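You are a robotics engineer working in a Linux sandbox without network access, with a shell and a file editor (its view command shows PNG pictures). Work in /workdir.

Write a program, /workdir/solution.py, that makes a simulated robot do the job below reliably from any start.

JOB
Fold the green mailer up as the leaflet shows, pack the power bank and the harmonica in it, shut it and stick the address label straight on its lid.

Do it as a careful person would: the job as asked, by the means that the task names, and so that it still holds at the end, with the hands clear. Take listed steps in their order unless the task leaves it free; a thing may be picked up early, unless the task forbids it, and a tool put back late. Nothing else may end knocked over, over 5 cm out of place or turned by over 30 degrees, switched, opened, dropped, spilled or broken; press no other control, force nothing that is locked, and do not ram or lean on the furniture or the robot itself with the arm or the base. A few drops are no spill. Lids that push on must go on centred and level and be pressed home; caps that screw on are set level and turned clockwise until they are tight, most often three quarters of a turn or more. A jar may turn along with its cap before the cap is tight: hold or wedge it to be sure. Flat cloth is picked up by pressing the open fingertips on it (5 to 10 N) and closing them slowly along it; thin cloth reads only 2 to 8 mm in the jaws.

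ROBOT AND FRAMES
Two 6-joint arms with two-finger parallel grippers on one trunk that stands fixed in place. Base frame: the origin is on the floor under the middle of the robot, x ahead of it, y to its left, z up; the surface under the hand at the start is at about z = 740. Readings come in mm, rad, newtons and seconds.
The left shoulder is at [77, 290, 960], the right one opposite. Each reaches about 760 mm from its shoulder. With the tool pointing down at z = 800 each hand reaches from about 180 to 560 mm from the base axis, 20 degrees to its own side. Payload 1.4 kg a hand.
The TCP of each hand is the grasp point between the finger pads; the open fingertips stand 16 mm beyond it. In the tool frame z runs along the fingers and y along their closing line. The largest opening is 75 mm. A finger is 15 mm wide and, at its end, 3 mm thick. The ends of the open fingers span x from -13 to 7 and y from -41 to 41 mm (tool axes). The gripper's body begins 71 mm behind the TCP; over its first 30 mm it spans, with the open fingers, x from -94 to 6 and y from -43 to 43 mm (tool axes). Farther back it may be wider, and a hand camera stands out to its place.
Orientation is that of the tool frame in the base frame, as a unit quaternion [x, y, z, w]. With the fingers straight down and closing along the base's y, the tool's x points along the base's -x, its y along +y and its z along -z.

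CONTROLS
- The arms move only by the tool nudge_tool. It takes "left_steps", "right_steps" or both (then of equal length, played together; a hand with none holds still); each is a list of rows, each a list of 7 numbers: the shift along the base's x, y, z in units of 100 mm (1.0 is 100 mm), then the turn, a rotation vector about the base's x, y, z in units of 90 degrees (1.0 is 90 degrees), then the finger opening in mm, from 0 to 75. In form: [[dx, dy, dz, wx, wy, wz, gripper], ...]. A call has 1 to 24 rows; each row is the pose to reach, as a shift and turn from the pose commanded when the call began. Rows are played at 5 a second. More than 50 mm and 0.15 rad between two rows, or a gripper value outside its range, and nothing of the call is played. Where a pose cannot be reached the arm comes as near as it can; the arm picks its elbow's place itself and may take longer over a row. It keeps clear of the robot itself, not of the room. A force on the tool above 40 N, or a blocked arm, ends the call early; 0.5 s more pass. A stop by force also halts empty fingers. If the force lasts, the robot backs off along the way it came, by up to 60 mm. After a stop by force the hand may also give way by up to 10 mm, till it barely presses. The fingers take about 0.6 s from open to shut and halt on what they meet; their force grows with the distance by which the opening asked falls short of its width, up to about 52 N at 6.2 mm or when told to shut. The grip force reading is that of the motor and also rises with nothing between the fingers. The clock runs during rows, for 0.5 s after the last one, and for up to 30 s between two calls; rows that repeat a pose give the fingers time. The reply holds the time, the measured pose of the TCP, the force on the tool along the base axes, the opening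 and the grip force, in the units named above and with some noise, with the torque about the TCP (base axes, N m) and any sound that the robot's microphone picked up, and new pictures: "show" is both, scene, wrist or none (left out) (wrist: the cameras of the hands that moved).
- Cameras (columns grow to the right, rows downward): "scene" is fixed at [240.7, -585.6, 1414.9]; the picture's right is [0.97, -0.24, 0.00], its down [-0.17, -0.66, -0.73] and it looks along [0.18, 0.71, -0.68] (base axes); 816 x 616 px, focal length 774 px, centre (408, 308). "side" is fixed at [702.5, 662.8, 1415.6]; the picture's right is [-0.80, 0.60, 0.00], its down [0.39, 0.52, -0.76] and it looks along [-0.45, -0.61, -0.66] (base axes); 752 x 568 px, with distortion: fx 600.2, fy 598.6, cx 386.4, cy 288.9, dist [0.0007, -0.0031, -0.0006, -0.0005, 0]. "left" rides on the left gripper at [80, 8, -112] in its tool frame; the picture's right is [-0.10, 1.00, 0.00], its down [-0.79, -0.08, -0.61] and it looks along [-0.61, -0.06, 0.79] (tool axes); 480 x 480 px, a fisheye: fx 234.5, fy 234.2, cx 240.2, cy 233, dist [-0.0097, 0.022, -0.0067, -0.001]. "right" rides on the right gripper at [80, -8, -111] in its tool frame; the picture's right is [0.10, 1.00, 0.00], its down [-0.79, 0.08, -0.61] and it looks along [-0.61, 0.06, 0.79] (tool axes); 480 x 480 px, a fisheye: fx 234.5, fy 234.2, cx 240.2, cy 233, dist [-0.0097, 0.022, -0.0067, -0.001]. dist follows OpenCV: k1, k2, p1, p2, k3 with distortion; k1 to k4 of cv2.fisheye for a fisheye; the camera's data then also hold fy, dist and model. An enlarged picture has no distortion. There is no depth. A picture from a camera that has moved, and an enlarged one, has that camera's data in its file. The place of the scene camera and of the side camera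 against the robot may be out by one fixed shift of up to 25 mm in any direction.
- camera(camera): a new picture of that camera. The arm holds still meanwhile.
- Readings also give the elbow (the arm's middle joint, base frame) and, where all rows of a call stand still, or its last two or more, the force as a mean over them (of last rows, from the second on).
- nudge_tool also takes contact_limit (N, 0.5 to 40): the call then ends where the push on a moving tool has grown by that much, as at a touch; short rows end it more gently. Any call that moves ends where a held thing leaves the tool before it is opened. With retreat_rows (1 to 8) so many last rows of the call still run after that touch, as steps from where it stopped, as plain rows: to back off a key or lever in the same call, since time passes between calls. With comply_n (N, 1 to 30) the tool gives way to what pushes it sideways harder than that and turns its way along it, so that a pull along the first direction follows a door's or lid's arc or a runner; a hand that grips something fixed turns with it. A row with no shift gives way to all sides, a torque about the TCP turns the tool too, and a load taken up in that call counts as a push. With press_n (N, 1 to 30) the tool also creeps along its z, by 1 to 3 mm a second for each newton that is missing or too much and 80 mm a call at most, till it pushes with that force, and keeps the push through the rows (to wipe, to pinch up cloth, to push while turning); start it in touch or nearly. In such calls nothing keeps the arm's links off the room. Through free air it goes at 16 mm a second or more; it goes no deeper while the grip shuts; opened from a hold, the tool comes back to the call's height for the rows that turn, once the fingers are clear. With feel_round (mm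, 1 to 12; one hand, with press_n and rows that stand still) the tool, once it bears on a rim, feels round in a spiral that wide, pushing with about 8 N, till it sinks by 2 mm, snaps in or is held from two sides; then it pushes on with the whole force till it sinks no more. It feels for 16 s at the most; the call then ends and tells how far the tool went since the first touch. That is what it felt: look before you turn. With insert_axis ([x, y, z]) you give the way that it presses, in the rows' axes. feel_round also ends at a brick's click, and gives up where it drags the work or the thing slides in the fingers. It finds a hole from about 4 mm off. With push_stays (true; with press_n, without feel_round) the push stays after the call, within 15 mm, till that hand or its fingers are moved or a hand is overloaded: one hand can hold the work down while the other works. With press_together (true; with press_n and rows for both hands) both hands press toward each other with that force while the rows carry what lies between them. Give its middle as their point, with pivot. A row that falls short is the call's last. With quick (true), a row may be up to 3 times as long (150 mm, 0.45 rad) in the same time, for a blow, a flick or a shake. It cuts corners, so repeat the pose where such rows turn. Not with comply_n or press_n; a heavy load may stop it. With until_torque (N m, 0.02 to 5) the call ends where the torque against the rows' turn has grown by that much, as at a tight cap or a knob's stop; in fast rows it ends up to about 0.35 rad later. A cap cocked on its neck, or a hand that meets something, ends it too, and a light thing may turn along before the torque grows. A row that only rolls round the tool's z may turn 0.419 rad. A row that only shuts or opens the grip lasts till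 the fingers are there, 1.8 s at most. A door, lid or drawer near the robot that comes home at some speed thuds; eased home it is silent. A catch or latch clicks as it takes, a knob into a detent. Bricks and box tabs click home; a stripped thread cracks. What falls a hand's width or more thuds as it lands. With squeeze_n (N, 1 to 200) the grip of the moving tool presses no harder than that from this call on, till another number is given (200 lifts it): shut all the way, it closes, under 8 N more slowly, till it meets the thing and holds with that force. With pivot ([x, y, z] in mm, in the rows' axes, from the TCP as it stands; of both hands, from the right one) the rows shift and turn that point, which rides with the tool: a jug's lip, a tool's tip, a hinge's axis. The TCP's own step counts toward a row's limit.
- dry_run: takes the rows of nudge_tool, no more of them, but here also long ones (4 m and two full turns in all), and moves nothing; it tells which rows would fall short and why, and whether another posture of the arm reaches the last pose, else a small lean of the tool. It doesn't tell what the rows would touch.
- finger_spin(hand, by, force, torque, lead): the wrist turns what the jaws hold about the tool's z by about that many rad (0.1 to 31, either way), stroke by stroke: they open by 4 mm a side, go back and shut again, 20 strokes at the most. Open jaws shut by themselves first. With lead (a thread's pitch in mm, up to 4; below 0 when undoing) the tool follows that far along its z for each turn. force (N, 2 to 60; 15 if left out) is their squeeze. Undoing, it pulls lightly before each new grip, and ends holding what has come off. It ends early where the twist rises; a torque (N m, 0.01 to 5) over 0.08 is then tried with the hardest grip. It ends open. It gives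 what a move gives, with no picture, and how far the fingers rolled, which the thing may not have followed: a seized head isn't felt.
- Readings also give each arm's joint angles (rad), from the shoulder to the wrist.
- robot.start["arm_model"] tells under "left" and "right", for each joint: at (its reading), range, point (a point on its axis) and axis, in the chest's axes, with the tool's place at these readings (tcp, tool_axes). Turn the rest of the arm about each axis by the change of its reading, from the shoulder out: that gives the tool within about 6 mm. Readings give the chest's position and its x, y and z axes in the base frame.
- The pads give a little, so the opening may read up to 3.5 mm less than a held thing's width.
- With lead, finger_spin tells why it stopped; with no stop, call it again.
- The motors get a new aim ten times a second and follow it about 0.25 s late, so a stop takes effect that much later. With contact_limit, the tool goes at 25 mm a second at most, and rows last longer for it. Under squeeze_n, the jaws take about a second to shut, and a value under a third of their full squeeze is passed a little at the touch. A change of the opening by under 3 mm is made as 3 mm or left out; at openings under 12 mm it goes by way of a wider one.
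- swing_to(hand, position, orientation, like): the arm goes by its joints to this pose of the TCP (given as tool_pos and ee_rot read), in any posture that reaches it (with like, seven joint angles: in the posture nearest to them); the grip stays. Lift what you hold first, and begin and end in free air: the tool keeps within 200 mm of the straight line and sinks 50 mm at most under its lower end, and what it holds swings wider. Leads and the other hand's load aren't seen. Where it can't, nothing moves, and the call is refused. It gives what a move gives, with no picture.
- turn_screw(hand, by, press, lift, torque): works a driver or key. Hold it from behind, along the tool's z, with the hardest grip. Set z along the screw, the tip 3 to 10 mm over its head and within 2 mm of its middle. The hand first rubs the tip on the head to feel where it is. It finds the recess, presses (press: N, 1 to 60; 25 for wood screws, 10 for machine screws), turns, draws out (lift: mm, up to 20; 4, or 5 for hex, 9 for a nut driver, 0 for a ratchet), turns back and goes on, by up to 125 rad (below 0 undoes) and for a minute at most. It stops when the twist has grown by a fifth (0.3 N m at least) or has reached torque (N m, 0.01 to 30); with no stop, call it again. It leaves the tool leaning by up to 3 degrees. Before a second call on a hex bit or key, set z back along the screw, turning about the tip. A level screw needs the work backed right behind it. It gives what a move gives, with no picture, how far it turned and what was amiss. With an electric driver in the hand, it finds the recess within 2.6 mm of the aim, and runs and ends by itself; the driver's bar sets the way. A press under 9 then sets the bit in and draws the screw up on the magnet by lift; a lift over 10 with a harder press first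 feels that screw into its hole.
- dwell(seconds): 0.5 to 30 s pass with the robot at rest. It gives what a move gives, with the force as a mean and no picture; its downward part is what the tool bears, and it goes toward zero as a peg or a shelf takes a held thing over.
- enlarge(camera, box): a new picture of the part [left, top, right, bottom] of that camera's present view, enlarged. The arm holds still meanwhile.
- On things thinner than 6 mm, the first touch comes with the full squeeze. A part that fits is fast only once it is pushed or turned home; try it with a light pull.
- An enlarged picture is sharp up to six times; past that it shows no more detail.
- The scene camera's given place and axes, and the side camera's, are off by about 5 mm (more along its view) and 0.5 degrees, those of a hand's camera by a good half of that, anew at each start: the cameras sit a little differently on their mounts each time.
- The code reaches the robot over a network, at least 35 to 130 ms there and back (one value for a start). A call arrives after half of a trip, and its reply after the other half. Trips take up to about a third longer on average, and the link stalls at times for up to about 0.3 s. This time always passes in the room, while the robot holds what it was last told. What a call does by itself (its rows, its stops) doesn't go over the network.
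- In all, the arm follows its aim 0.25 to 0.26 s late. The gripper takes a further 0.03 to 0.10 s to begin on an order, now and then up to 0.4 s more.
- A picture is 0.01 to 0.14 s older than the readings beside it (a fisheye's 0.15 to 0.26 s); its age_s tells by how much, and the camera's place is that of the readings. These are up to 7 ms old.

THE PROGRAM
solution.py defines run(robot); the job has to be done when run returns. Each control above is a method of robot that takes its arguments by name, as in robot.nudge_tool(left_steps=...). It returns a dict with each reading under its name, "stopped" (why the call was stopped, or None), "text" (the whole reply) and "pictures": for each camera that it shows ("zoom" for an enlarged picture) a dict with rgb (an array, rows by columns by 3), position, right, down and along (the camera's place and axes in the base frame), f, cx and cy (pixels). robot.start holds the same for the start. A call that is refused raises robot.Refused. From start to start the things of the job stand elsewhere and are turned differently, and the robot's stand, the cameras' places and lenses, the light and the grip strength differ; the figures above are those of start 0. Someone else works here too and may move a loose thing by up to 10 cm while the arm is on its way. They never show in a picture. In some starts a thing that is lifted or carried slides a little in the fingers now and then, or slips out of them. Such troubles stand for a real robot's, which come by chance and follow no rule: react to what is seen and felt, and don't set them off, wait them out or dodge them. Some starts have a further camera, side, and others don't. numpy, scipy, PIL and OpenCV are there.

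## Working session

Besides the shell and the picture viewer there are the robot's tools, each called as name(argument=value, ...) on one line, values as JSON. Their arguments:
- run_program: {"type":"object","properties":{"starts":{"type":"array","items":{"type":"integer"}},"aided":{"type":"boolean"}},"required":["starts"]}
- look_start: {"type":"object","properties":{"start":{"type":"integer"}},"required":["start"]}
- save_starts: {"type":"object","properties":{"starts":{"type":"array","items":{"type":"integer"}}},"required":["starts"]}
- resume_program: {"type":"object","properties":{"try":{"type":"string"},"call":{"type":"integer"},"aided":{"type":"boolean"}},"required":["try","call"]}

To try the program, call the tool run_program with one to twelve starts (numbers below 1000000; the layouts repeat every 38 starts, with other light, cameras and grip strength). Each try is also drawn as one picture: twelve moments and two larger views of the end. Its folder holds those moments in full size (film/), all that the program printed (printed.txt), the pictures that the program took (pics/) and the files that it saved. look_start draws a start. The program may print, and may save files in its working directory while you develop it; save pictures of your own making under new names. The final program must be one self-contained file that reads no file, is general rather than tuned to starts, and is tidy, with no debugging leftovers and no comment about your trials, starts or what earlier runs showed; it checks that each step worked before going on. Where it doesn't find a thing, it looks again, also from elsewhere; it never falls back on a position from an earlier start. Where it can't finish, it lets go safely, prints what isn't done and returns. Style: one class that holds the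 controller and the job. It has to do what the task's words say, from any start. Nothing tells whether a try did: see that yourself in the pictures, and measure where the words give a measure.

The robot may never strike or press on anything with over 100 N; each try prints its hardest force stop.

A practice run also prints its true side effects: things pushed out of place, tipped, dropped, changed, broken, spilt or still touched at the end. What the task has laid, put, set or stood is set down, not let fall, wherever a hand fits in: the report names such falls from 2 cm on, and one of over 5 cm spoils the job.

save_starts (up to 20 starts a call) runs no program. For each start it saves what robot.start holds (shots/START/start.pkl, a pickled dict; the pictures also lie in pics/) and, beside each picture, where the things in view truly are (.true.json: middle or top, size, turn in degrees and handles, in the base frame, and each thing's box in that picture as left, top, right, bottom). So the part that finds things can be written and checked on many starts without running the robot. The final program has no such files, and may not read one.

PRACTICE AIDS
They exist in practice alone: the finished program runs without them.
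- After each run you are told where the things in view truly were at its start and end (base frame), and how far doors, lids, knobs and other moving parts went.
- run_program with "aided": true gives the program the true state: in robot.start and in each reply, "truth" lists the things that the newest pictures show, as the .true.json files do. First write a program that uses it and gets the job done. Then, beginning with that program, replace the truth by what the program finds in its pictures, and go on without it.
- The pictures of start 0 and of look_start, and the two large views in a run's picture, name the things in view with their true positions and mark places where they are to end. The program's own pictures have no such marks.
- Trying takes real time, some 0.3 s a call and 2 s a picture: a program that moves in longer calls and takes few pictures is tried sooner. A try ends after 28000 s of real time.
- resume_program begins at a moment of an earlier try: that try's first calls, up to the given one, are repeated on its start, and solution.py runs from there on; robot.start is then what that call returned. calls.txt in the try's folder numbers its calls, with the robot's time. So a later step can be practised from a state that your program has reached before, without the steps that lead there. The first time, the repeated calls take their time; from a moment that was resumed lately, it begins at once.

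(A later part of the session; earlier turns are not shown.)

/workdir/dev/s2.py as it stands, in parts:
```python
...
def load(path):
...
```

```bash
cd /workdir; cat dev/devtools.py | head -70; for s in 2 26; do echo == $s; grep -n "" runs/063_start$s/log.txt | sed -n '/lift the back wall/,$p' | cut -d: -f2- | cut -c1-150 | head -75; done
```

```text
import pickle,numpy as np,os,glob
np.set_printoptions(suppress=True,linewidth=200,precision=1,floatmode='fixed')
def truth(reply): return {t['name']:t for t in reply.get('truth',[])}
class Counter:
    def __init__(s,robot,n=0): s._r=robot;s.n=n;s.Refused=robot.Refused;s.start=robot.start;s.last=robot.start
    def __getattr__(s,name):
        f=getattr(s._r,name)
        def g(**k):
            r=f(**k);s.n+=1;s.last=r;return r
        return g
def dev(J,n=0): J.robot=Counter(J.robot,n)
def checkpoint(J,name):
    d={k:v for k,v in J.__dict__.items() if k!='robot' and not callable(v)}
    pickle.dump((J.robot.n,d),open(f'ck_{name}.pkl','wb'));print('checkpoint',name,'call',J.robot.n)
def restore(cls,robot,path):
    n,d=pickle.load(open(path,'rb'));J=cls.__new__(cls);J.__dict__.update(d);J.robot=Counter(robot,n);return J
SHORT={'front wall':'front','back wall':'back','tuck flap':'tuck'}
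def folds(reply):
    out={}
    for t in reply.get('truth',[]):
        if 'now' in t:
            n=t['name'][13:];n=SHORT.get(n,n).replace(' wall top',' top').replace(' wall','').replace('lid wing','wing');out[n]=t['now']
    T={t['name'][13:]:t for t in reply.get('truth',[])}
    yaw=YAW[0]=T['']['yaw'] if '' in T and T[''].get('tilt',0)<3 else YAW[0]
    ey=np.array([-np.sin(np.radians(yaw)),np.cos(np.radians(yaw)),0])
    def ang(n,sy):
        for side,sg in(('left',1),('right',-1)):
            t=T.get(side+' '+n)
            if t:
                a=np.array(t['axis'])*sg;v=np.degrees(np.arctan2(a[2]*sy,a@ey));return v+360 if v<-90 else v
    for n,k,sy in(('back ear','back',1),('front ear','front',-1)):
        if k not in out and ang(n,sy) is not None:out[k]=float(round(ang(n,sy),1))
    if 'lid' not in out and 'back' in out and ang('lid wing',1) is not None:out['lid']=float(round(ang('lid wing',1)-out['back'],1))
    return out
YAW=[-90]
def show(J,tag=''):
    r=J.robot.last;T=truth(r);b=T.get('green mailer',{})
    print(tag,f"#{J.robot.n}",b.get('centre'),b.get('yaw'),b.get('tilt'),{k.replace('right ','R').replace('left ','L'):v for k,v in folds(r).items() if abs(v)>0.5 and not(abs(v-90)<5.5 and k not in('lid','tuck') and 'wing' not in k)})
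def snap(J,cam='side',size=330,at=(0,20,30)):
    from core import project,apply
    c=J.fixed[cam];P=apply(J.box(),at)-c['position']
    loc=np.array([P@c['right'],P@c['down'],P@c['along']]);u=project({k:v for k,v in c.items() if k!='model'},loc);w=size/2*c['f']/loc[2]
    H,W=c['shape']
    b=[int(max(0,u[0]-w*1.32)),int(max(0,u[1]-w)),int(min(W,u[0]+w*1.32)),int(min(H,u[1]+w))]
    return J.robot.enlarge(camera=cam,box=b)
def fixed(J,start):
    st=pickle.load(open(f'/workdir/shots/{start}/start.pkl','rb'))
    J.fixed={k:{**{a:b for a,b in p.items() if a!='rgb'},'shape':p['rgb'].shape[:2]} for k,p in st['pictures'].items()}
def where(J,h):
    from core import inverse
    t=inverse(J.box())@J.tip(h);g=inverse(J.box())@J.goal[h]
    return f"{h[0]} tip {t[:3,3]} goal {g[:3,3]} F {J.box()[:3,:3].T@np.array(J.reply[h+'_contact_force'])}"
def handsnap(J,h,point,size=50):
    from core import project,apply,inverse
    if h not in J.mount:
        v=J.look(h);J.mount[h]=(inverse(J.read_tool(h))@v['read'],v['lens'])
    m,lens=J.mount[h]
    cam=J.camera_pose(dict(hand=h,joints=J.joints[h],way=J.way[h],read=J.read_tool(h)@m),J.state)
    loc=apply(inverse(cam),point);u=project(lens,loc);w=size/2*lens['f']/np.linalg.norm(loc)
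    return J.robot.enlarge(camera=h,box=[int(max(0,u[0]-w)),int(max(0,u[1]-w)),int(min(480,u[0]+w)),int(min(480,u[1]+w))])
def F3(J,names):
    f=folds(J.reply);return ' '.join(f"{f.get(n,np.nan):.1f}" for n in names)
def devjob(path):
    import job
    class D(job.Job):
        def trace(s,tag,hand,*a):
            f={k.replace('right ','R').replace('left ','L'):round(v) for k,v in folds(s.reply).items() if abs(v)>0.9 and not(abs(v-90)<5.5 and k not in('lid','tuck') and 'wing' not in k)}
            b=truth(s.reply).get('green mailer')
            if b:
                d=job.apply(job.inverse(s.box()),b['centre']);d=(round(d[0]),round(d[1]),round(b['yaw']-s.state[58]),round(b['tilt']))
== 2
#132 t244 STEP lift the back wall
#138 see [345.0   3.0 -93.2] moved [0.0 0.0 0.1] {}
#143 loaded [161.2  85.6   2.2] err [ 2.5 -3.4  2.2] {}
     [47.0  0.0  6.6] 7.98 1.5 err [-8.2 -3.3 -3.1] {Lbackear:8}
     [45.8 -0.0 12.0] 14.75 1.36 err [-7.5 -3.4 -5.2] {Lbackear:13}
     [44.1  0.5 17.9] 22.08 1.4 err [-6.8 -2.9 -5.6] {Lbackear:20}
     [40.6  0.6 25.8] 32.41 1.35 err [-6.8 -2.8 -4.0] {Lbackear:29}
     [37.9  0.2 31.4] 39.65 0.88 err [-3.5 -3.1 -6.4] {Lbackear:36}
#153 down [171.6 105.7   2.7] err [3.1 0.3 0.9] {Lbackear:13}
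#154 wedged [ 97.2 103.6   9.7] err [ 4.1 -0.4 -4.1] {Lbackear:29,back:13}
     28 3.15 7 err [ 4.3 -2.5 -4.9] {Lbackear:29,back:28}
     40 4.41 7.57 err [ 4.2 -1.2 -6.8] {Lbackear:31,back:38}
     40 3.7 8.36 err [ 4.3 -2.2 -6.7] {Lbackear:31,back:40}
     40 3.75 9.03 err [ 4.0 -2.0 -6.5] {Lbackear:30,back:40}
     40 3.43 9.7 err [ 3.9 -2.1 -6.3] {Lbackear:30,back:41}
     40 3.16 10.32 err [ 3.8 -2.3 -6.0] {Lbackear:30,back:41}
#160 lifted [97.0 92.1 26.5] err [ 3.8 -2.3 -6.0] {Lbackear:30,back:41}
#164 see [346.0   3.0 -93.6] moved [ 1.0  0.0 -0.3] {back:14,Lbackear:15}
#164 t293 STEP raise the back wall
     21.75 6.12 1.5 err [ 2.2 -4.8 -8.2] {Lwing:6,back:24,Lbackear:15}
     21.75 3.6 2.6 err [ 2.2 -5.7 -5.8] {Lwing:8,back:24,Lbackear:15}
     43.29 -0.09 3.25 err [  0.4 -12.0 -10.3] {Lwing:28,back:37,Lbackear:15,lid:4}
     60.53 -3.63 3.23 err [  2.1 -10.5 -10.1] {Lwing:44,back:47,Lbackear:15,lid:5}
     77.76 -15.74 2.58 err [ -2.2 -17.8  -5.9] {back:13,Lbackear:15,Lwing:20}
     95.0 -6.67 0.0 err [ 0.4 -6.4 -5.6] {back:13,Lbackear:15,Lwing:20}
#172 swept 0.0 -6.67 err [ 0.4 -6.4 -5.6] {back:13,Lbackear:15,Lwing:20}
#176 see [346.0   3.0 -93.8] moved [ 0.0  0.0 -0.2] {back:13,Lbackear:15,lid:-2}
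#176 t314 STEP raise the back wall
     19.87 4.51 1.5 err [-2.7 -5.7 -6.4] {Lwing:22,Lbackear:15,back:17}
     40.74 1.29 2.31 err [ -2.8 -10.4  -9.6] {Lwing:38,Lbackear:15,back:30,lid:2}
     61.61 -0.88 2.54 err [  2.1  -8.3 -11.9] {Lwing:51,back:42,Lbackear:15,lid:4}
     78.3 -13.17 2.39 err [ -3.3 -15.4  -6.7] {back:13,Lbackear:15,Lwing:22}
     95.0 -9.09 0.02 err [ 0.9 -8.9 -6.2] {back:13,Lbackear:15,Lwing:22}
#183 swept 0.02 -9.09 err [ 0.9 -8.9 -6.2] {back:13,Lbackear:15,Lwing:22}
#187 see [346.0   3.0 -93.8] moved [0.0 0.0 0.0] {back:13,Lbackear:15}
#187 t335 STEP raise the back wall
     19.63 3.76 1.5 err [-1.3 -4.0 -5.1] {Lwing:23,back:16,Lbackear:15}
     40.57 1.78 2.18 err [-1.2 -7.5 -8.0] {Lwing:38,back:29,Lbackear:15}
     61.5 -2.53 2.5 err [ 2.2 -8.4 -8.8] {back:13,Lwing:22,Lbackear:15}
     78.25 -11.2 2.04 err [ -2.0 -13.3  -6.6] {back:13,Lbackear:15,Lwing:22}
     95.0 -4.93 0.02 err [ 1.7 -4.7 -6.1] {back:13,Lbackear:15,Lwing:22}
#194 swept 0.02 -4.93 err [ 1.7 -4.7 -6.1] {back:13,Lbackear:15,Lwing:22}
#198 see [346.0   3.0 -93.9] moved [ 0.0  0.0 -0.1] {back:13,Lbackear:15}
END 208 371.5
== 26
#100 t192 STEP lift the back wall
#107 see [363.0  37.0 -88.7] moved [ 0.0  0.0 -0.1] {}
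#112 loaded [156.4  89.4   2.7] err [-2.3  0.4  2.7] {}
     [53.4 -0.7  7.8] 8.35 1.5 err [-1.8 -0.3 -1.9] {Lbackear:9}
     [52.5 -0.6 11.6] 12.41 1.31 err [-0.6 -0.2 -6.1] {Lbackear:13}
     [51.4 -0.8 16.2] 17.52 1.72 err [-0.3 -0.4 -5.1] {Lbackear:18}
     [49.7 -0.6 20.9] 22.77 1.99 err [ 0.0 -0.2 -5.0] {Lbackear:23}
     [46.6 -0.8 28.2] 31.16 2.23 err [-0.5 -0.4 -2.1] {Lbackear:31}
     [42.1 -0.5 34.8] 39.53 2.04 err [-0.0 -0.1 -2.1] {Lbackear:40}
#124 down [170.5 107.9   3.3] err [2.5 1.7 1.8] {Lbackear:16}
#125 wedged [ 97.1 104.4  10.3] err [ 4.0  0.2 -3.5] {Lbackear:29,back:14}
     28 1.33 7 err [ 4.0 -1.6 -2.4] {Lbackear:30,back:31}
     40 2.41 7.24 err [ 4.0 -1.0 -4.0] {Lbackear:31,back:42}
     40 2.18 7.67 err [ 4.0 -1.4 -4.0] {Lbackear:31,back:43}
     40 2.3 8.07 err [ 4.0 -1.4 -4.1] {Lbackear:31,back:43}
     40 1.99 8.48 err [ 4.0 -1.5 -3.9] {Lbackear:31,back:43}
#130 lifted [97.1 93.1 28.7] err [ 4.0 -1.5 -3.9] {Lbackear:31,back:43}
#134 see [363.0  37.0 -88.7] moved [0.0 0.0 0.0] {back:15,Lbackear:18}
#134 t246 STEP raise the back wall
     22.05 6.75 1.5 err [ 2.5 -5.6 -9.2] {Lwing:7,back:26,Lbackear:18}
     22.05 6.86 2.71 err [ 2.5 -5.7 -9.4] {Lwing:8,back:26,Lbackear:18}
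     22.05 4.79 3.95 err [ 1.6 -5.2 -7.0] {Lwing:11,back:26,Lbackear:18}
     43.51 -6.29 4.81 err [ -1.5 -15.1  -4.9] {Lwing:34,back:39,Lbackear:18,lid:4}
     60.67 -3.24 3.68 err [  1.6 -10.5 -11.0] {Lwing:39,back:50,Lbackear:18,lid:5}
     77.84 -5.03 3.1 err [  4.7  -8.3 -12.1] {Lwing:41,back:67,Lbackear:18,lid:6}
     95.0 -1.91 2.19 err [  5.9  -1.4 -10.4] {Lwing:49,back:80,Lbackear:18,lid:6}
#143 swept 2.19 -1.91 err [  5.9  -1.4 -10.4] {Lwing:49,back:80,Lbackear:18,lid:6}
#147 see [364.0  37.0 -88.9] moved [ 1.0  0.0 -0.2] {back:31,Lbackear:18}
#147 t269 STEP raise the back wall
     38.59 2.01 1.5 err [-0.5 -4.3 -5.7] {Lwing:28,back:37,Lbackear:18}
     60.29 -0.21 1.86 err [-0.2 -6.1 -9.6] {Lwing:37,back:53,Lbackear:18}
     77.64 -0.48 1.82 err [ 3.9 -2.8 -9.1] {Lwing:38,back:68,Lbackear:18,lid:3}
     95.0 1.3 1.74 err [ 5.3  1.8 -8.7] {Lwing:42,back:82,Lbackear:18,lid:5}
#153 swept 1.74 1.3 err [ 5.3  1.8 -8.7] {Lwing:42,back:82,Lbackear:18,lid:5}
#157 see [364.0  37.0 -88.9] moved [0.0 0.0 0.0] {back:32,Lbackear:18}
#157 t289 STEP raise the back wall
     39.32 1.22 1.5 err [-1.2 -3.4 -4.1] {Lwing:27,back:39,Lbackear:18}
     60.73 0.29 1.72 err [-0.1 -4.3 -7.6] {Lwing:36,back:54,Lbackear:18}
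     77.87 0.56 1.77 err [ 3.6 -1.4 -7.8] {Lwing:36,back:68,Lbackear:18,lid:3}
     95.0 0.18 1.87 err [ 4.6  0.6 -7.9] {Lwing:41,back:83,Lbackear:18,lid:5}
#163 swept 1.87 0.18 err [ 4.6  0.6 -7.9] {Lwing:41,back:83,Lbackear:18,lid:5}
#167 see [364.0  37.0 -88.9] moved [0.0 0.0 0.0] {back:32,Lbackear:18}
END 177 325.3
```

```bash
cd /workdir; for s in 0 4 33 37; do echo == $s; grep -E "STEP|TROUBLE|NOTE|SOUND| see " runs/063_start$s/log.txt | awk '/STEP/{if(p)print p; printf "%s -> ", $0; p=""; next} / see /{sub(/.* moved /,""); p=$0; next} {printf "[%s] ", substr($0,1,70)} END{print p}' | sed 's/ t[0-9]* STEP//; s/backear/be/g; s/frontear/fe/g; s/\.[0-9]//g; s/  */ /g' | cut -c1-260; done
```

```text
== 0
[0 0 0] {}
#114 lift the back wall -> [ 0 -1 -0] {back:13,Lbe:17}
#148 raise the back wall -> [1 0 0] {back:31,Lbe:16}
#160 raise the back wall -> [0 0 0] {back:31,Lbe:16}
#170 raise the back wall -> [0 0 0] {back:40,Lbe:16}
#180 raise the front wall -> [#193 t348 NOTE ['stopped in row 3 (right hand): the held thing left th] [-3 -2 0] {Lbe:16,back:38,front:56}
#207 crease the front wall -> [1 0 0] {back:37,Lbe:16,Lfe:-31,Lwing:22,Rfe:-31}
#233 crease the back wall -> [-1 0 -0] {Lfe:-31,Lbe:-24,Lwing:17,Rwing:2,Rfe:-31}
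#261 turn the right back ear in -> [0 0 0] {Lfe:-31,Lwing:17,Lbe:-24,Rwing:2}
#288 turn the right front ear in -> [2 3 1] {Lfe:-31,Lbe:-24,Lwing:17}
#307 turn the left back ear in -> [0 0 0] {back:78,Rbe:-25,Lfe:-31}
#337 turn the left front ear in -> [0 0 0] {back:78,Rbe:-25}
#355 flatten the left wing -> [ 1 0 -0] {back:79,Rbe:-25}
#366 raise the left side -> [ 1 -1 -0] {back:79,Rbe:-22}
#380 set the back wall upright -> [0 1 0] {Rbe:-22}
#392 latch the left side -> [#410 t708 NOTE ['stopped in row 2 (left hand): the held thing left the] [#413 t714 SOUND click, click] [1 1 0] {Rbe:-22}
#422 raise the right side -> [-0 -3 -0] {}
#451 latch the right side -> [#469 t798 NOTE ['stopped in row 1 (right hand): the force on the tool ] [#469 t798 TROUBLE a hand met something] [ 1 18 -2] {Rinner:2,Rtop:55,Router:51}
#481 latch the right side -> [#507 t858 NOTE ["right hand out of reach, approached as far as the arm] [#507 t858 TROUBLE a hand met something] [12 57 1] {Rtop:70}
#519 latch the right side -> [#557 t940 NOTE ["right hand out of reach, approached as far as the arm] [#558 t941 NOTE ["right hand out of reach, approached as far as the arm] [0 0 0] {Rinner:-2,Rtop:55}
== 4
[ 2 -1 0] {}
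#225 lift the back wall -> [ 0 0 -0] {back:13,Lbe:18}
#258 raise the back wall -> [0 0 0] {back:36,Lbe:18}
#270 raise the front wall -> [ 1 -1 1] {Lbe:18,Lwing:20,back:37,front:61}
#298 crease the front wall -> [0 0 0] {back:33,Lbe:18,Lfe:-39,Lwing:20,Rfe:-39}
#319 crease the back wall -> [-1 0 -0] {Lfe:-39,Lbe:-28,Lwing:15,Rwing:2,Rfe:-39}
#348 turn the right back ear in -> [0 0 0] {Lfe:-39,Lbe:-28,Lwing:15}
#376 turn the right front ear in -> [0 0 0] {Lfe:-39,Lbe:-28,Lwing:15}
#395 turn the left back ear in -> [ 0 1 -0] {back:81,Rbe:-28,Lfe:-39}
#425 turn the left front ear in -> [ 0 -1 -0] {back:79,Rbe:-28}
#445 flatten the left wing -> [ 7 -1 -1] {back:81,Rbe:-21}
#458 raise the left side -> [4 1 0] {back:81,Rbe:-21}
#472 latch the left side -> [#486 t880 NOTE ['stopped in row 4 (left hand): the held thing left the] [#493 t888 SOUND click, click] [ 1 0 -0] {Rbe:-21,Ltop:84,Lwing:-3}
#502 raise the right side -> [ 4 -1 0] {Ltop:84,Lwing:-3}
#532 latch the right side -> [#549 t974 NOTE ['stopped in row 2 (right hand): the held thing left th] [#552 t979 SOUND click, click] [ 0 0 -0] {Lwing:-3,Ltop:84}
#567 pack the power bank -> [0 0 0] {Lwing:-3,Ltop:84}
#591 pack the harmonica -> [1 0 0] {Lwing:-3,Ltop:84}
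#610 fold the left wing -> [0 0 0] {Rbe:-68,Ltop:84,Lwing:94}
#634 fold the right wing -> [-5 0 -1] {Ltop:84,Lwing:94,lid:2,Rwing:6}
#665 fold the right wing -> [1 2 1] {Ltop:84,Lwing:94,lid:2}
#681 fold the tuck flap -> [1 0 0] {Ltop:84,Lwing:94,lid:3,Rwing:93}
#699 crease the lid -> [-6 0 -2] {Lwing:94,Rwing:93,Ltop:84,lid:33}
#718 shut the lid -> [12 -8 8] {Ltop:84,Lwing:94,Rwing:93,lid:52}
#753 shut the lid -> [10 1 5] {Ltop:84,Lwing:94,Rwing:93,lid:53}
#787 shut the lid -> [19 8 6] {Ltop:84,Lwing:94,Rwing:93,lid:54}
== 33
[ 0 -1 0] {}
#188 lift the back wall -> [ 1 -1 -0] {back:12,Lbe:18}
#223 raise the back wall -> [0 0 0] {back:37,Lbe:18}
#235 raise the front wall -> [ 1 0 -0] {Lbe:18,Lwing:19,back:37,front:59}
#259 crease the front wall -> [0 0 0] {back:34,Lbe:18,Lfe:-37,Lwing:19,Rfe:-37}
#281 crease the back wall -> [-12 -1 -2] {Lbe:-19,Lfe:-37,Lwing:17,Rfe:-37}
#310 turn the right back ear in -> [0 0 0] {Lfe:-37,back:79,Lbe:-19,Lwing:17,Rfe:-37}
#339 turn the right front ear in -> [0 0 0] {Lfe:-37,back:76,Lbe:-19,Lwing:17}
#358 turn the left back ear in -> [0 0 0] {Rbe:84,back:76,Lfe:-37}
#388 turn the left front ear in -> [-1 -1 -0] {Rbe:84,back:76}
#407 flatten the left wing -> [ 1 -1 -0] {Rbe:84,back:77}
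#421 raise the left side -> [-0 1 -0] {Rbe:84,back:77}
#435 set the back wall upright -> [ 1 0 -0] {Rbe:84}
#446 latch the left side -> [#463 t838 NOTE ['stopped in row 2 (left hand): the held thing left the] [#465 t839 NOTE ['stopped in row 2 (right hand): the force on the tool ] [#465 t839 TROUBLE a hand met something] [1 1 0] {Ltop:78,Lwing:-2,Linner:101}
#477 raise the right side -> [ 1 -0 0] {Linner:100,Ltop:79,Lwing:-2}
#497 latch the right side -> [#515 t916 NOTE ['stopped in row 2 (right hand): the held thing left th] [#518 t921 SOUND click, click] [0 0 0] {Lwing:-2,Ltop:80,Linner:100}
#533 pack the power bank -> [0 0 0] {Lwing:-2,Ltop:80,Linner:100}
#556 pack the harmonica -> [-1 -1 0] {Lwing:-2,Ltop:80,Linner:100}
#578 fold the left wing -> [-1 0 0] {Ltop:80,Lwing:94}
#600 fold the right wing -> [ 0 0 -0] {Ltop:80,Linner:99,Lwing:94,Rwing:94}
#631 fold the tuck flap -> [#637 t1119 SOUND click, click] [1 1 1] {Ltop:80,Linner:99,Lwing:94,lid:3}
#649 crease the lid -> [0 0 0] {Lwing:94,Rwing:94,Ltop:80,Linner:99,lid:32}
#667 shut the lid -> [-13 6 4] {Ltop:80,Linner:99,Lwing:94,Rwing:94,lid:92}
#698 stick the label on -> [#700 t1220 NOTE ['right hand out of reach, approached as far as the ar] [#721 t1252 NOTE ['right hand out of reach, approached as far as the ar] [-1 0 -0] {Ltop:80,Linner:99,Lwing:94,Rwing:94,lid:91}
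== 37
[-0 1 0] {}
#146 lift the back wall -> [ 1 -1 -0] {back:15,Lbe:14}
#179 raise the back wall -> [ 0 0 -0] {back:32,Lbe:14}
#191 raise the back wall -> [0 0 0] {back:32,Lbe:14}
#201 raise the back wall -> [0 0 0] {back:38,Lbe:14}
#211 raise the front wall -> [-1 1 0] {Lbe:14,Lwing:24,back:37,front:59}
#240 crease the front wall -> [ 0 0 -0] {back:36,Lbe:14,Lfe:-31,Lwing:24,Rfe:-31}
#263 crease the back wall -> [-2 -1 -0] {Lfe:-31,Lbe:-22,Lwing:19,Rwing:2,Rfe:-31}
#293 turn the right back ear in -> [-2 1 -0] {Lfe:-31,back:78,Lbe:-22,Lwing:19,Rfe:-31}
#324 turn the right front ear in -> [0 1 0] {Lfe:-31,back:77,Lbe:-22,Lwing:19}
#342 turn the left back ear in -> [0 0 0] {back:76,Lfe:-31}
#372 turn the left front ear in -> [0 0 0] {back:70}
#391 flatten the left wing -> [ 2 -1 -0] {back:71}
#402 raise the left side -> [0 1 0] {back:71}
#419 set the back wall upright -> [0 1 0] {}
#433 latch the left side -> [#451 t794 NOTE ['stopped in row 2 (left hand): the held thing left the] [#459 t807 SOUND click, click] [1 1 0] {}
#468 raise the right side -> [ 0 -1 1] {}
#499 latch the right side -> [#519 t899 SOUND click, click] [0 0 0] {Rwing:-2,lid:-2}
#534 pack the power bank -> [-1 1 -0] {Rwing:-2,lid:-2}
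#556 pack the harmonica -> [-1 0 0] {Rwing:-2,lid:-2}
#579 fold the left wing -> [ 0 -1 -0] {Lwing:94}
#601 fold the right wing -> [0 1 0] {Lwing:94,Rwing:92}
#631 fold the tuck flap -> [0 0 0] {Lwing:94,Rwing:92}
#650 crease the lid -> [1 1 0] {Lwing:94,Rwing:92,lid:31}
#668 shut the lid -> [-10 1 2] {Lwing:94,Rwing:92,lid:92}
#702 stick the label on -> [ 0 -1 0] {Rwing:92,Lwing:94,lid:91}
```

```bash
cd /workdir; for s in 0 4 33; do echo == $s; sed -n '/STEP turn the right back ear/,/STEP turn the right front/p' runs/063_start$s/log.txt | cut -c1-150; done; echo;  sed -n '/STEP turn the left back ear/,/STEP turn the left front/p' runs/063_start0/log.txt | cut -c1-150
```

```text
== 0
#261 t464 STEP turn the right back ear in
#265 see [397.0 108.0 -86.1] moved [0.0 0.0 0.0] {Lwing:17,Rwing:2,Lfrontear:-31,Rfrontear:-31,Lbackear:-24}
#270 taken 2.6 err [ 0.6 -0.0 -0.4] {Lfrontear:-31,Lwing:17,Lbackear:-24,Rwing:2}
#272 see [396.0 107.0 -86.5] moved [-1.0 -1.0 -0.4] {Lfrontear:-31,Lwing:17,Lbackear:-24,Rwing:2}
     6.37 -10.29 0.5 err [  2.8 -10.0  -9.4] {Rbackear:-25,Lfrontear:-31,Rwing:2,Rfrontear:-31}
     27.24 -3.19 0.0 err [ 1.2 -3.6 -7.1] {Rbackear:-25,Lfrontear:-31,Rwing:2,Rfrontear:-31}
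     48.12 -3.84 0.0 err [ 2.7 -7.0 -7.8] {Rbackear:-25,Lfrontear:-31,Rfrontear:-31,Rwing:2}
     64.81 -0.93 0.0 err [ 3.1 -6.4 -7.7] {Rbackear:-25,Lfrontear:-31,Rfrontear:-31,Rwing:2}
     81.51 1.98 0.0 err [ 3.5 -5.1 -7.2] {Rbackear:-25,Lfrontear:-31,Rfrontear:-31,Rwing:2}
     98.21 1.52 0.36 err [ 1.4 -3.9 -4.9] {Lfrontear:-31,Rbackear:-25,Rfrontear:-31,Rwing:2}
     114.91 0.26 0.63 err [-1.0 -4.1 -2.0] {Lfrontear:-31,Rbackear:-25,Rfrontear:-31,Rwing:2}
     131.6 -3.3 0.68 err [-2.6  2.0  1.9] {Lfrontear:-31,Rbackear:-25,Rfrontear:-31,Rwing:2}
     148.3 -2.0 0.08 err [-1.1  1.7  0.1] {Lfrontear:-31,Rbackear:-25,Rwing:2,Rfrontear:-31}
     165.0 -0.56 0.0 err [-0.0  0.6 -2.2] {Lfrontear:-31,Rbackear:-25,Rwing:2,Rfrontear:-31}
#284 swept 0.0 -0.56 err [-0.0  0.6 -2.2] {Lfrontear:-31,Rbackear:-25,Rwing:2,Rfrontear:-31}
#288 see [396.0 107.0 -86.5] moved [0.0 0.0 0.0] {Lfrontear:-31,Lwing:17,Lbackear:-24,Rwing:2}
#288 t509 STEP turn the right front ear in
== 4
#348 t655 STEP turn the right back ear in
#352 see [400.0  -1.0 -89.2] moved [0.0 0.0 0.0] {Lwing:15,Rwing:2,Lfrontear:-39,Rfrontear:-39,Lbackear:-28}
#357 taken 2.3 err [ 0.1 -0.4  0.1] {Lfrontear:-39,Lwing:15,Lbackear:-28,Rwing:2}
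#359 see [404.0  -5.0 -89.5] moved [ 4.0 -4.0 -0.3] {Lfrontear:-39,Lwing:15,Lbackear:-28,Rwing:2}
     1.36 -8.63 0.5 err [ 1.2 -8.4 -9.2] {Rbackear:-28,Lfrontear:-39,Rwing:2,Rfrontear:-39}
     17.73 -4.47 0.0 err [-1.1 -4.2 -6.5] {Rbackear:-28,Lfrontear:-39,Rwing:2,Rfrontear:-39}
     34.09 -5.26 0.0 err [-0.1 -5.6 -6.8] {Rbackear:-28,Lfrontear:-39,Rwing:2,Rfrontear:-39}
     50.45 -2.7 0.0 err [ 1.9 -5.2 -5.0] {Rbackear:-28,Lfrontear:-39,Rwing:2,Rfrontear:-39}
     66.82 -2.98 0.0 err [ 0.9 -7.2 -6.5] {Rbackear:-28,Lfrontear:-39,Rfrontear:-39,Rwing:2}
     83.18 -0.24 0.0 err [ 1.2 -5.6 -5.9] {Rbackear:-28,Lfrontear:-39,Rfrontear:-39,Rwing:2}
     99.55 0.9 0.0 err [ 0.7 -4.3 -6.1] {Rbackear:-28,Lfrontear:-39,Rfrontear:-39,Rwing:2}
     115.91 1.69 0.16 err [-0.2 -5.6 -5.7] {Lfrontear:-39,Rbackear:-28,Rfrontear:-39,Rwing:2}
     132.27 1.03 0.47 err [-0.0 -1.8 -2.2] {Lfrontear:-39,Rbackear:-28,Rfrontear:-39,Rwing:2}
     148.64 -1.1 0.65 err [-0.7  0.9 -0.8] {Lfrontear:-39,Rbackear:-28,Rwing:2,Rfrontear:-39}
     165.0 -0.07 0.45 err [ 0.7  0.4 -1.3] {Lfrontear:-39,Rbackear:-28,Rfrontear:-39}
#372 swept 0.45 -0.07 err [ 0.7  0.4 -1.3] {Lfrontear:-39,Rbackear:-28,Rfrontear:-39}
#376 see [404.0  -5.0 -89.0] moved [0.0 0.0 0.5] {Lfrontear:-39,Lbackear:-28,Lwing:15}
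#376 t700 STEP turn the right front ear in
== 33
#310 t591 STEP turn the right back ear in
#314 see [389.0  29.0 -93.1] moved [0.0 0.0 0.0] {Lwing:17,Lfrontear:-37,Rfrontear:-37,Rbackear:-19}
#319 taken 2.4 err [-0.3  1.3  1.5] {Lfrontear:-37,Lwing:17,Lbackear:-19}
#321 see [388.0  29.0 -93.1] moved [-1.0  0.0 -0.1] {Lfrontear:-37,Lwing:17,Lbackear:-19}
     -17.69 -5.49 0.5 err [ 0.6 -6.1 -7.9] {Rbackear:-8,Lfrontear:-37,Lwing:17}
     -1.08 -0.15 0.0 err [-0.2 -0.3 -6.5] {Rbackear:-2,Lfrontear:-37,Lwing:17}
     15.53 -0.31 0.0 err [ 1.2 -0.5 -6.1] {Rbackear:15,Lfrontear:-37,Rfrontear:-37}
     32.13 2.33 0.0 err [ 2.4  1.4 -5.7] {Rbackear:30,Lfrontear:-37,Rfrontear:-37}
     48.74 0.5 0.42 err [ 4.2 -2.9 -6.1] {Rbackear:49,Lfrontear:-37,Rfrontear:-37}
     65.35 0.73 0.51 err [ 4.6 -6.0 -7.3] {Rbackear:66,Lfrontear:-37,Rfrontear:-37}
     81.96 1.48 0.64 err [ 2.9 -5.1 -5.3] {Rbackear:82,Lfrontear:-37,Rfrontear:-37}
     98.57 2.34 0.91 err [ 2.2 -4.8 -5.4] {Rbackear:97,Lfrontear:-37,Rfrontear:-37}
     115.18 -0.28 1.33 err [-1.4 -3.5 -1.1] {Rbackear:116,Lfrontear:-37,Rfrontear:-37}
     131.78 -3.32 1.28 err [-2.9  1.6  1.6] {Rbackear:133,Lfrontear:-37,back:84,Rfrontear:-37}
     148.39 0.15 0.68 err [-0.2 -0.4 -1.7] {Rbackear:144,Lfrontear:-37,back:81,Rfrontear:-37}
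     165.0 -1.18 0.71 err [-2.7  0.2 -0.4] {Rbackear:162,Lfrontear:-37,back:79,Rfrontear:-37}
#335 swept 0.71 -1.18 err [-2.7  0.2 -0.4] {Rbackear:162,Lfrontear:-37,back:79,Rfrontear:-37}
#339 see [388.0  29.0 -93.1] moved [0.0 0.0 0.0] {Lfrontear:-37,back:79,Lbackear:-19,Lwing:17,Rfrontear:-37}
#339 t636 STEP turn the right front ear in

#307 t540 STEP turn the left back ear in
#313 see [398.0 110.0 -85.3] moved [0.0 0.0 0.1] {Lwing:17,Lfrontear:-31,Lbackear:-24}
#317 taken 2.6 err [-2.0  2.2  2.7] {Rbackear:-25,Lwing:17}
#319 see [399.0 110.0 -85.5] moved [ 1.0  0.0 -0.2] {Rbackear:-25,Lwing:17}
     -18.69 -2.76 0.5 err [-0.8 -4.2 -6.8] {Lbackear:-12,Lwing:17,Rbackear:-25}
     1.72 0.77 0.0 err [-1.3  0.1 -6.1] {Lwing:17,Lfrontear:-31}
     18.05 -0.44 0.14 err [ 0.1 -0.8 -5.5] {Lbackear:18,Lwing:17,Lfrontear:-31}
     34.38 1.66 0.06 err [ 1.2  0.9 -5.5] {Lbackear:34,Lwing:17,Lfrontear:-31}
     50.7 -3.05 0.36 err [ 0.3 -4.7 -4.8] {Lbackear:58,Lwing:17,Lfrontear:-31}
     67.03 0.18 0.0 err [ 2.4 -4.1 -4.5] {Lbackear:72,Lfrontear:-31,Lwing:17}
     83.36 1.14 0.03 err [ 2.4 -5.2 -4.8] {Lfrontear:-31,Lwing:17}
     99.69 2.16 0.24 err [ 2.0 -4.7 -4.6] {Lbackear:101,Lfrontear:-31,Lwing:17}
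     116.02 1.35 0.63 err [-1.0 -7.4 -4.0] {Lbackear:117,Lfrontear:-31,Lwing:17}
     132.34 1.09 0.87 err [-1.3 -3.9 -3.0] {Lbackear:133,Lfrontear:-31,Lwing:17}
     148.67 0.66 1.06 err [-0.8 -1.6 -0.9] {Lbackear:150,back:81,Lwing:17,Lfrontear:-31}
     165.0 0.18 1.18 err [-2.0 -1.0 -0.1] {Lbackear:166,back:79,Lwing:17,Lfrontear:-31}
#333 swept 1.18 0.18 err [-2.0 -1.0 -0.1] {Lbackear:166,back:79,Lwing:17,Lfrontear:-31}
#337 see [399.0 110.0 -85.5] moved [0.0 0.0 0.0] {back:78,Rbackear:-25,Lfrontear:-31}
#337 t588 STEP turn the left front ear in
```

```bash
cd /workdir; cat dev/mont.py; python -c "
import pickle,glob,cv2,numpy as np
fs=sorted(glob.glob('runs/063_start37/v/*.pkl'),key=lambda f:int(f.split('/')[-1][:-4]))
out=[]
for f in fs:
    d=pickle.load(open(f,'rb'))
    if d['step']:out.append((f.split('/')[-1][:-4],d))
print(len(out),[(n,d['hand'][0]) for n,d in out])
sel=[o for o in out if int(o[0]) in (179,211,240,263,293,342,402,419,468,534,601,668)]
ims=[cv2.putText(np.ascontiguousarray(d['rgb'][:,:,::-1]),n+d['hand'],(5,20),0,0.6,(0,0,255),2) for n,d in sel]
while len(ims)%4:ims.append(ims[0]*0)
cv2.imwrite('view/a.png',np.vstack([np.hstack(ims[i:i+4]) for i in range(0,len(ims),4)]))
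"
```

```text
import sys,cv2,numpy as np
def mont(files,cols,w,out):
    ims=[]
    for f in files:
        im=cv2.imread(f) if isinstance(f,str) else f
        h=int(round(im.shape[0]*w/im.shape[1]))
        im=cv2.resize(im,(w,h),interpolation=cv2.INTER_AREA if w<im.shape[1] else cv2.INTER_CUBIC)
        if isinstance(f,str): cv2.putText(im,'/'.join(f.split('/')[-3::2]),(3,14),0,0.45,(0,255,255),1)
        ims.append(im)
    H=max(i.shape[0] for i in ims)
    rows=(len(ims)+cols-1)//cols
    M=np.zeros((rows*H,cols*w,3),np.uint8)
    for k,i in enumerate(ims):
        M[(k//cols)*H:(k//cols)*H+i.shape[0],(k%cols)*w:(k%cols+1)*w]=i
    cv2.imwrite(out,M)
if __name__=='__main__':
    mont(sys.argv[4:],int(sys.argv[2]),int(sys.argv[3]),sys.argv[1])
61 [('152', 'l'), ('179', 'l'), ('191', 'l'), ('201', 'l'), ('211', 'l'), ('214', 'l'), ('215', 'r'), ('239', 'l'), ('240', 'r'), ('245', 'r'), ('263', 'r'), ('266', 'l'), ('267', 'r'), ('273', 'r'), ('293', 'r'), ('296', 'l'), ('297', 'r'), ('306', 'r'), ('324', 'r'), ('342', 'r'), ('347', 'l'), ('348', 'r'), ('354', 'l'), ('372', 'l'), ('391', 'l'), ('402', 'l'), ('419', 'l'), ('433', 'l'), ('468', 'l'), ('473', 'l'), ('474', 'r'), ('482', 'r'), ('499', 'r'), ('528', 'r'), ('533', 'l'), ('534', 'r'), ('536', 'l'), ('538', 'l'), ('555', 'l'), ('556', 'r'), ('558', 'l'), ('562', 'l'), ('578', 'l'), ('579', 'r'), ('585', 'l'), ('601', 'l'), ('606', 'l'), ('607', 'r'), ('614', 'r'), ('631', 'r'), ('650', 'r'), ('655', 'l'), ('656', 'r'), ('667', 'l'), ('668', 'r'), ('701', 'l'), ('702', 'r'), ('704', 'r'), ('706', 'r'), ('772', 'l'), ('773', 'r')]
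```

View /workdir/view/a.png

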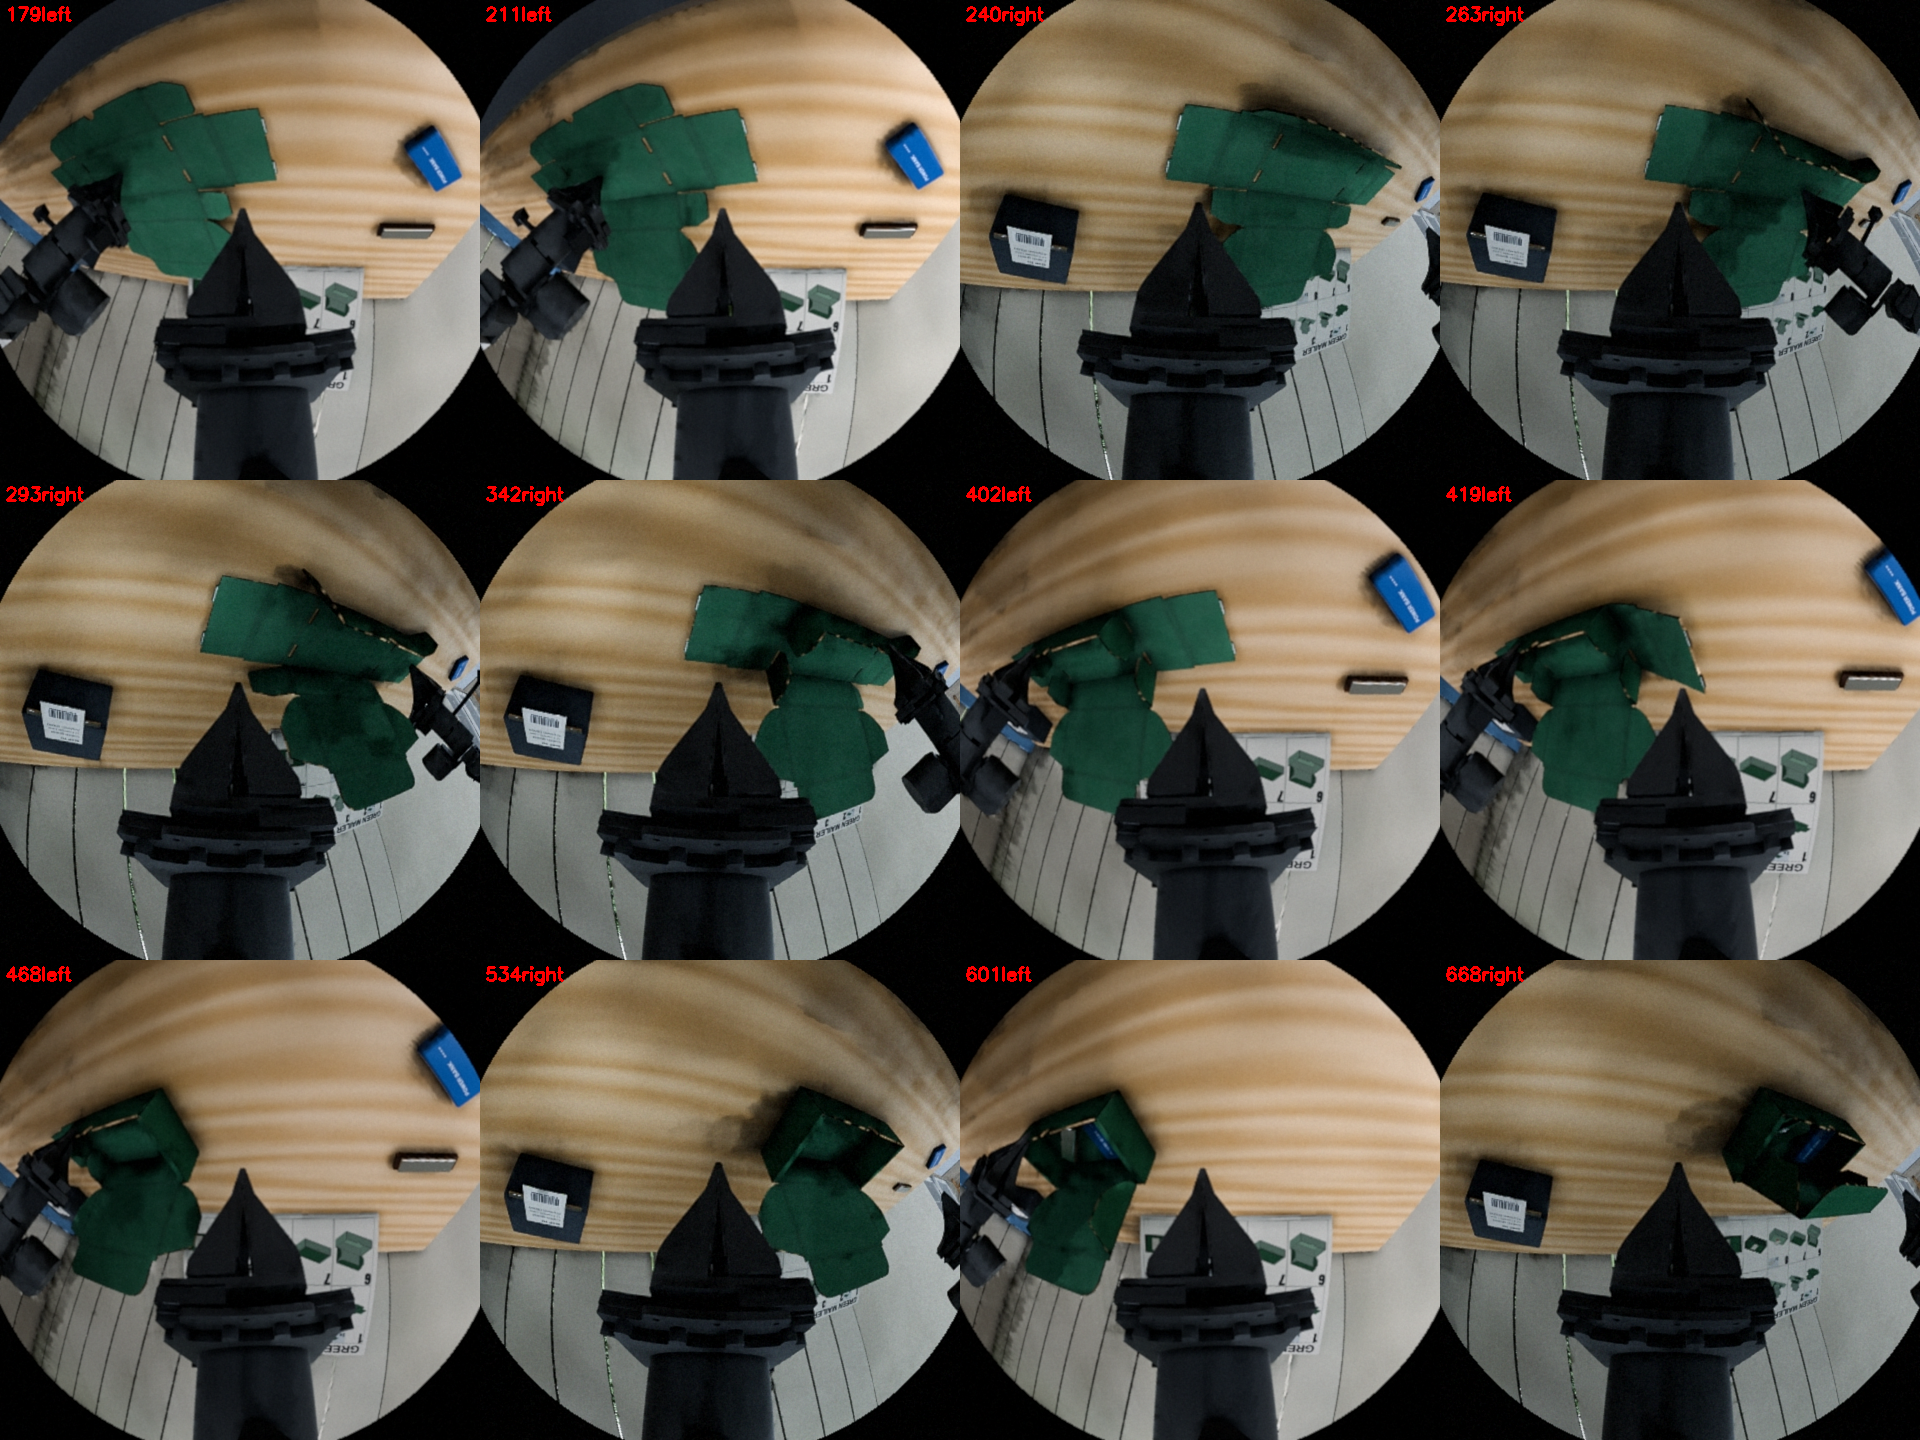

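```bash
cd /workdir; ls runs/06[01]_start29/pics | head -8; python -c "
import json,glob
for f in sorted(glob.glob('runs/060_start29/pics/*zoom*.json'))[:3]:print(open(f).read()[:600].replace('\n','').replace('  ',''))
import pickle,cv2,numpy as np
ims=[]
for s,n,b in((37,342,(190,80)),(37,402,(30,80)),(37,468,(20,100)),(37,601,(30,100)),(37,668,(230,90)),(37,650,(230,110))):
    d=pickle.load(open(f'runs/063_start{s}/v/{n}.pkl','rb'));im=d['rgb'][b[1]:b[1]+230,b[0]:b[0]+250,::-1]
    im=(255*(im/255.)**0.55).astype(np.uint8);ims.append(cv2.resize(im,(500,460),interpolation=cv2.INTER_CUBIC))
cv2.imwrite('view/a.png',np.vstack([np.hstack(ims[:3]),np.hstack(ims[3:])]))
"
```

```text
runs/060_start29/pics:
603_right.json
603_right.png
604_left.json
604_left.png
606_right.json
606_right.png
612_right.json
{"position": [245.2, -440.3, 933.5], "right": [-0.7724, -0.133, -0.6211], "down": [-0.4973, 0.735, 0.461], "along": [0.3953, 0.6648, -0.6338], "f": 618.1, "cx": 328.3, "cy": 426.2, "age_s": 0.233}
{"position": [377.0, 14.5, 857.4], "right": [0.9995, -0.025, -0.0183], "down": [0.0191, 0.0367, 0.9991], "along": [-0.0242, -0.999, 0.0371], "f": 1279.0, "cx": 261.4, "cy": 479.8, "age_s": 0.195}
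{"position": [266.0, -438.3, 912.1], "right": [-0.7653, -0.1381, -0.6287], "down": [-0.5049, 0.7347, 0.4531], "along": [0.3993, 0.6642, -0.632], "f": 534.1, "cx": 326.2, "cy": 355.9, "age_s": 0.238}
```

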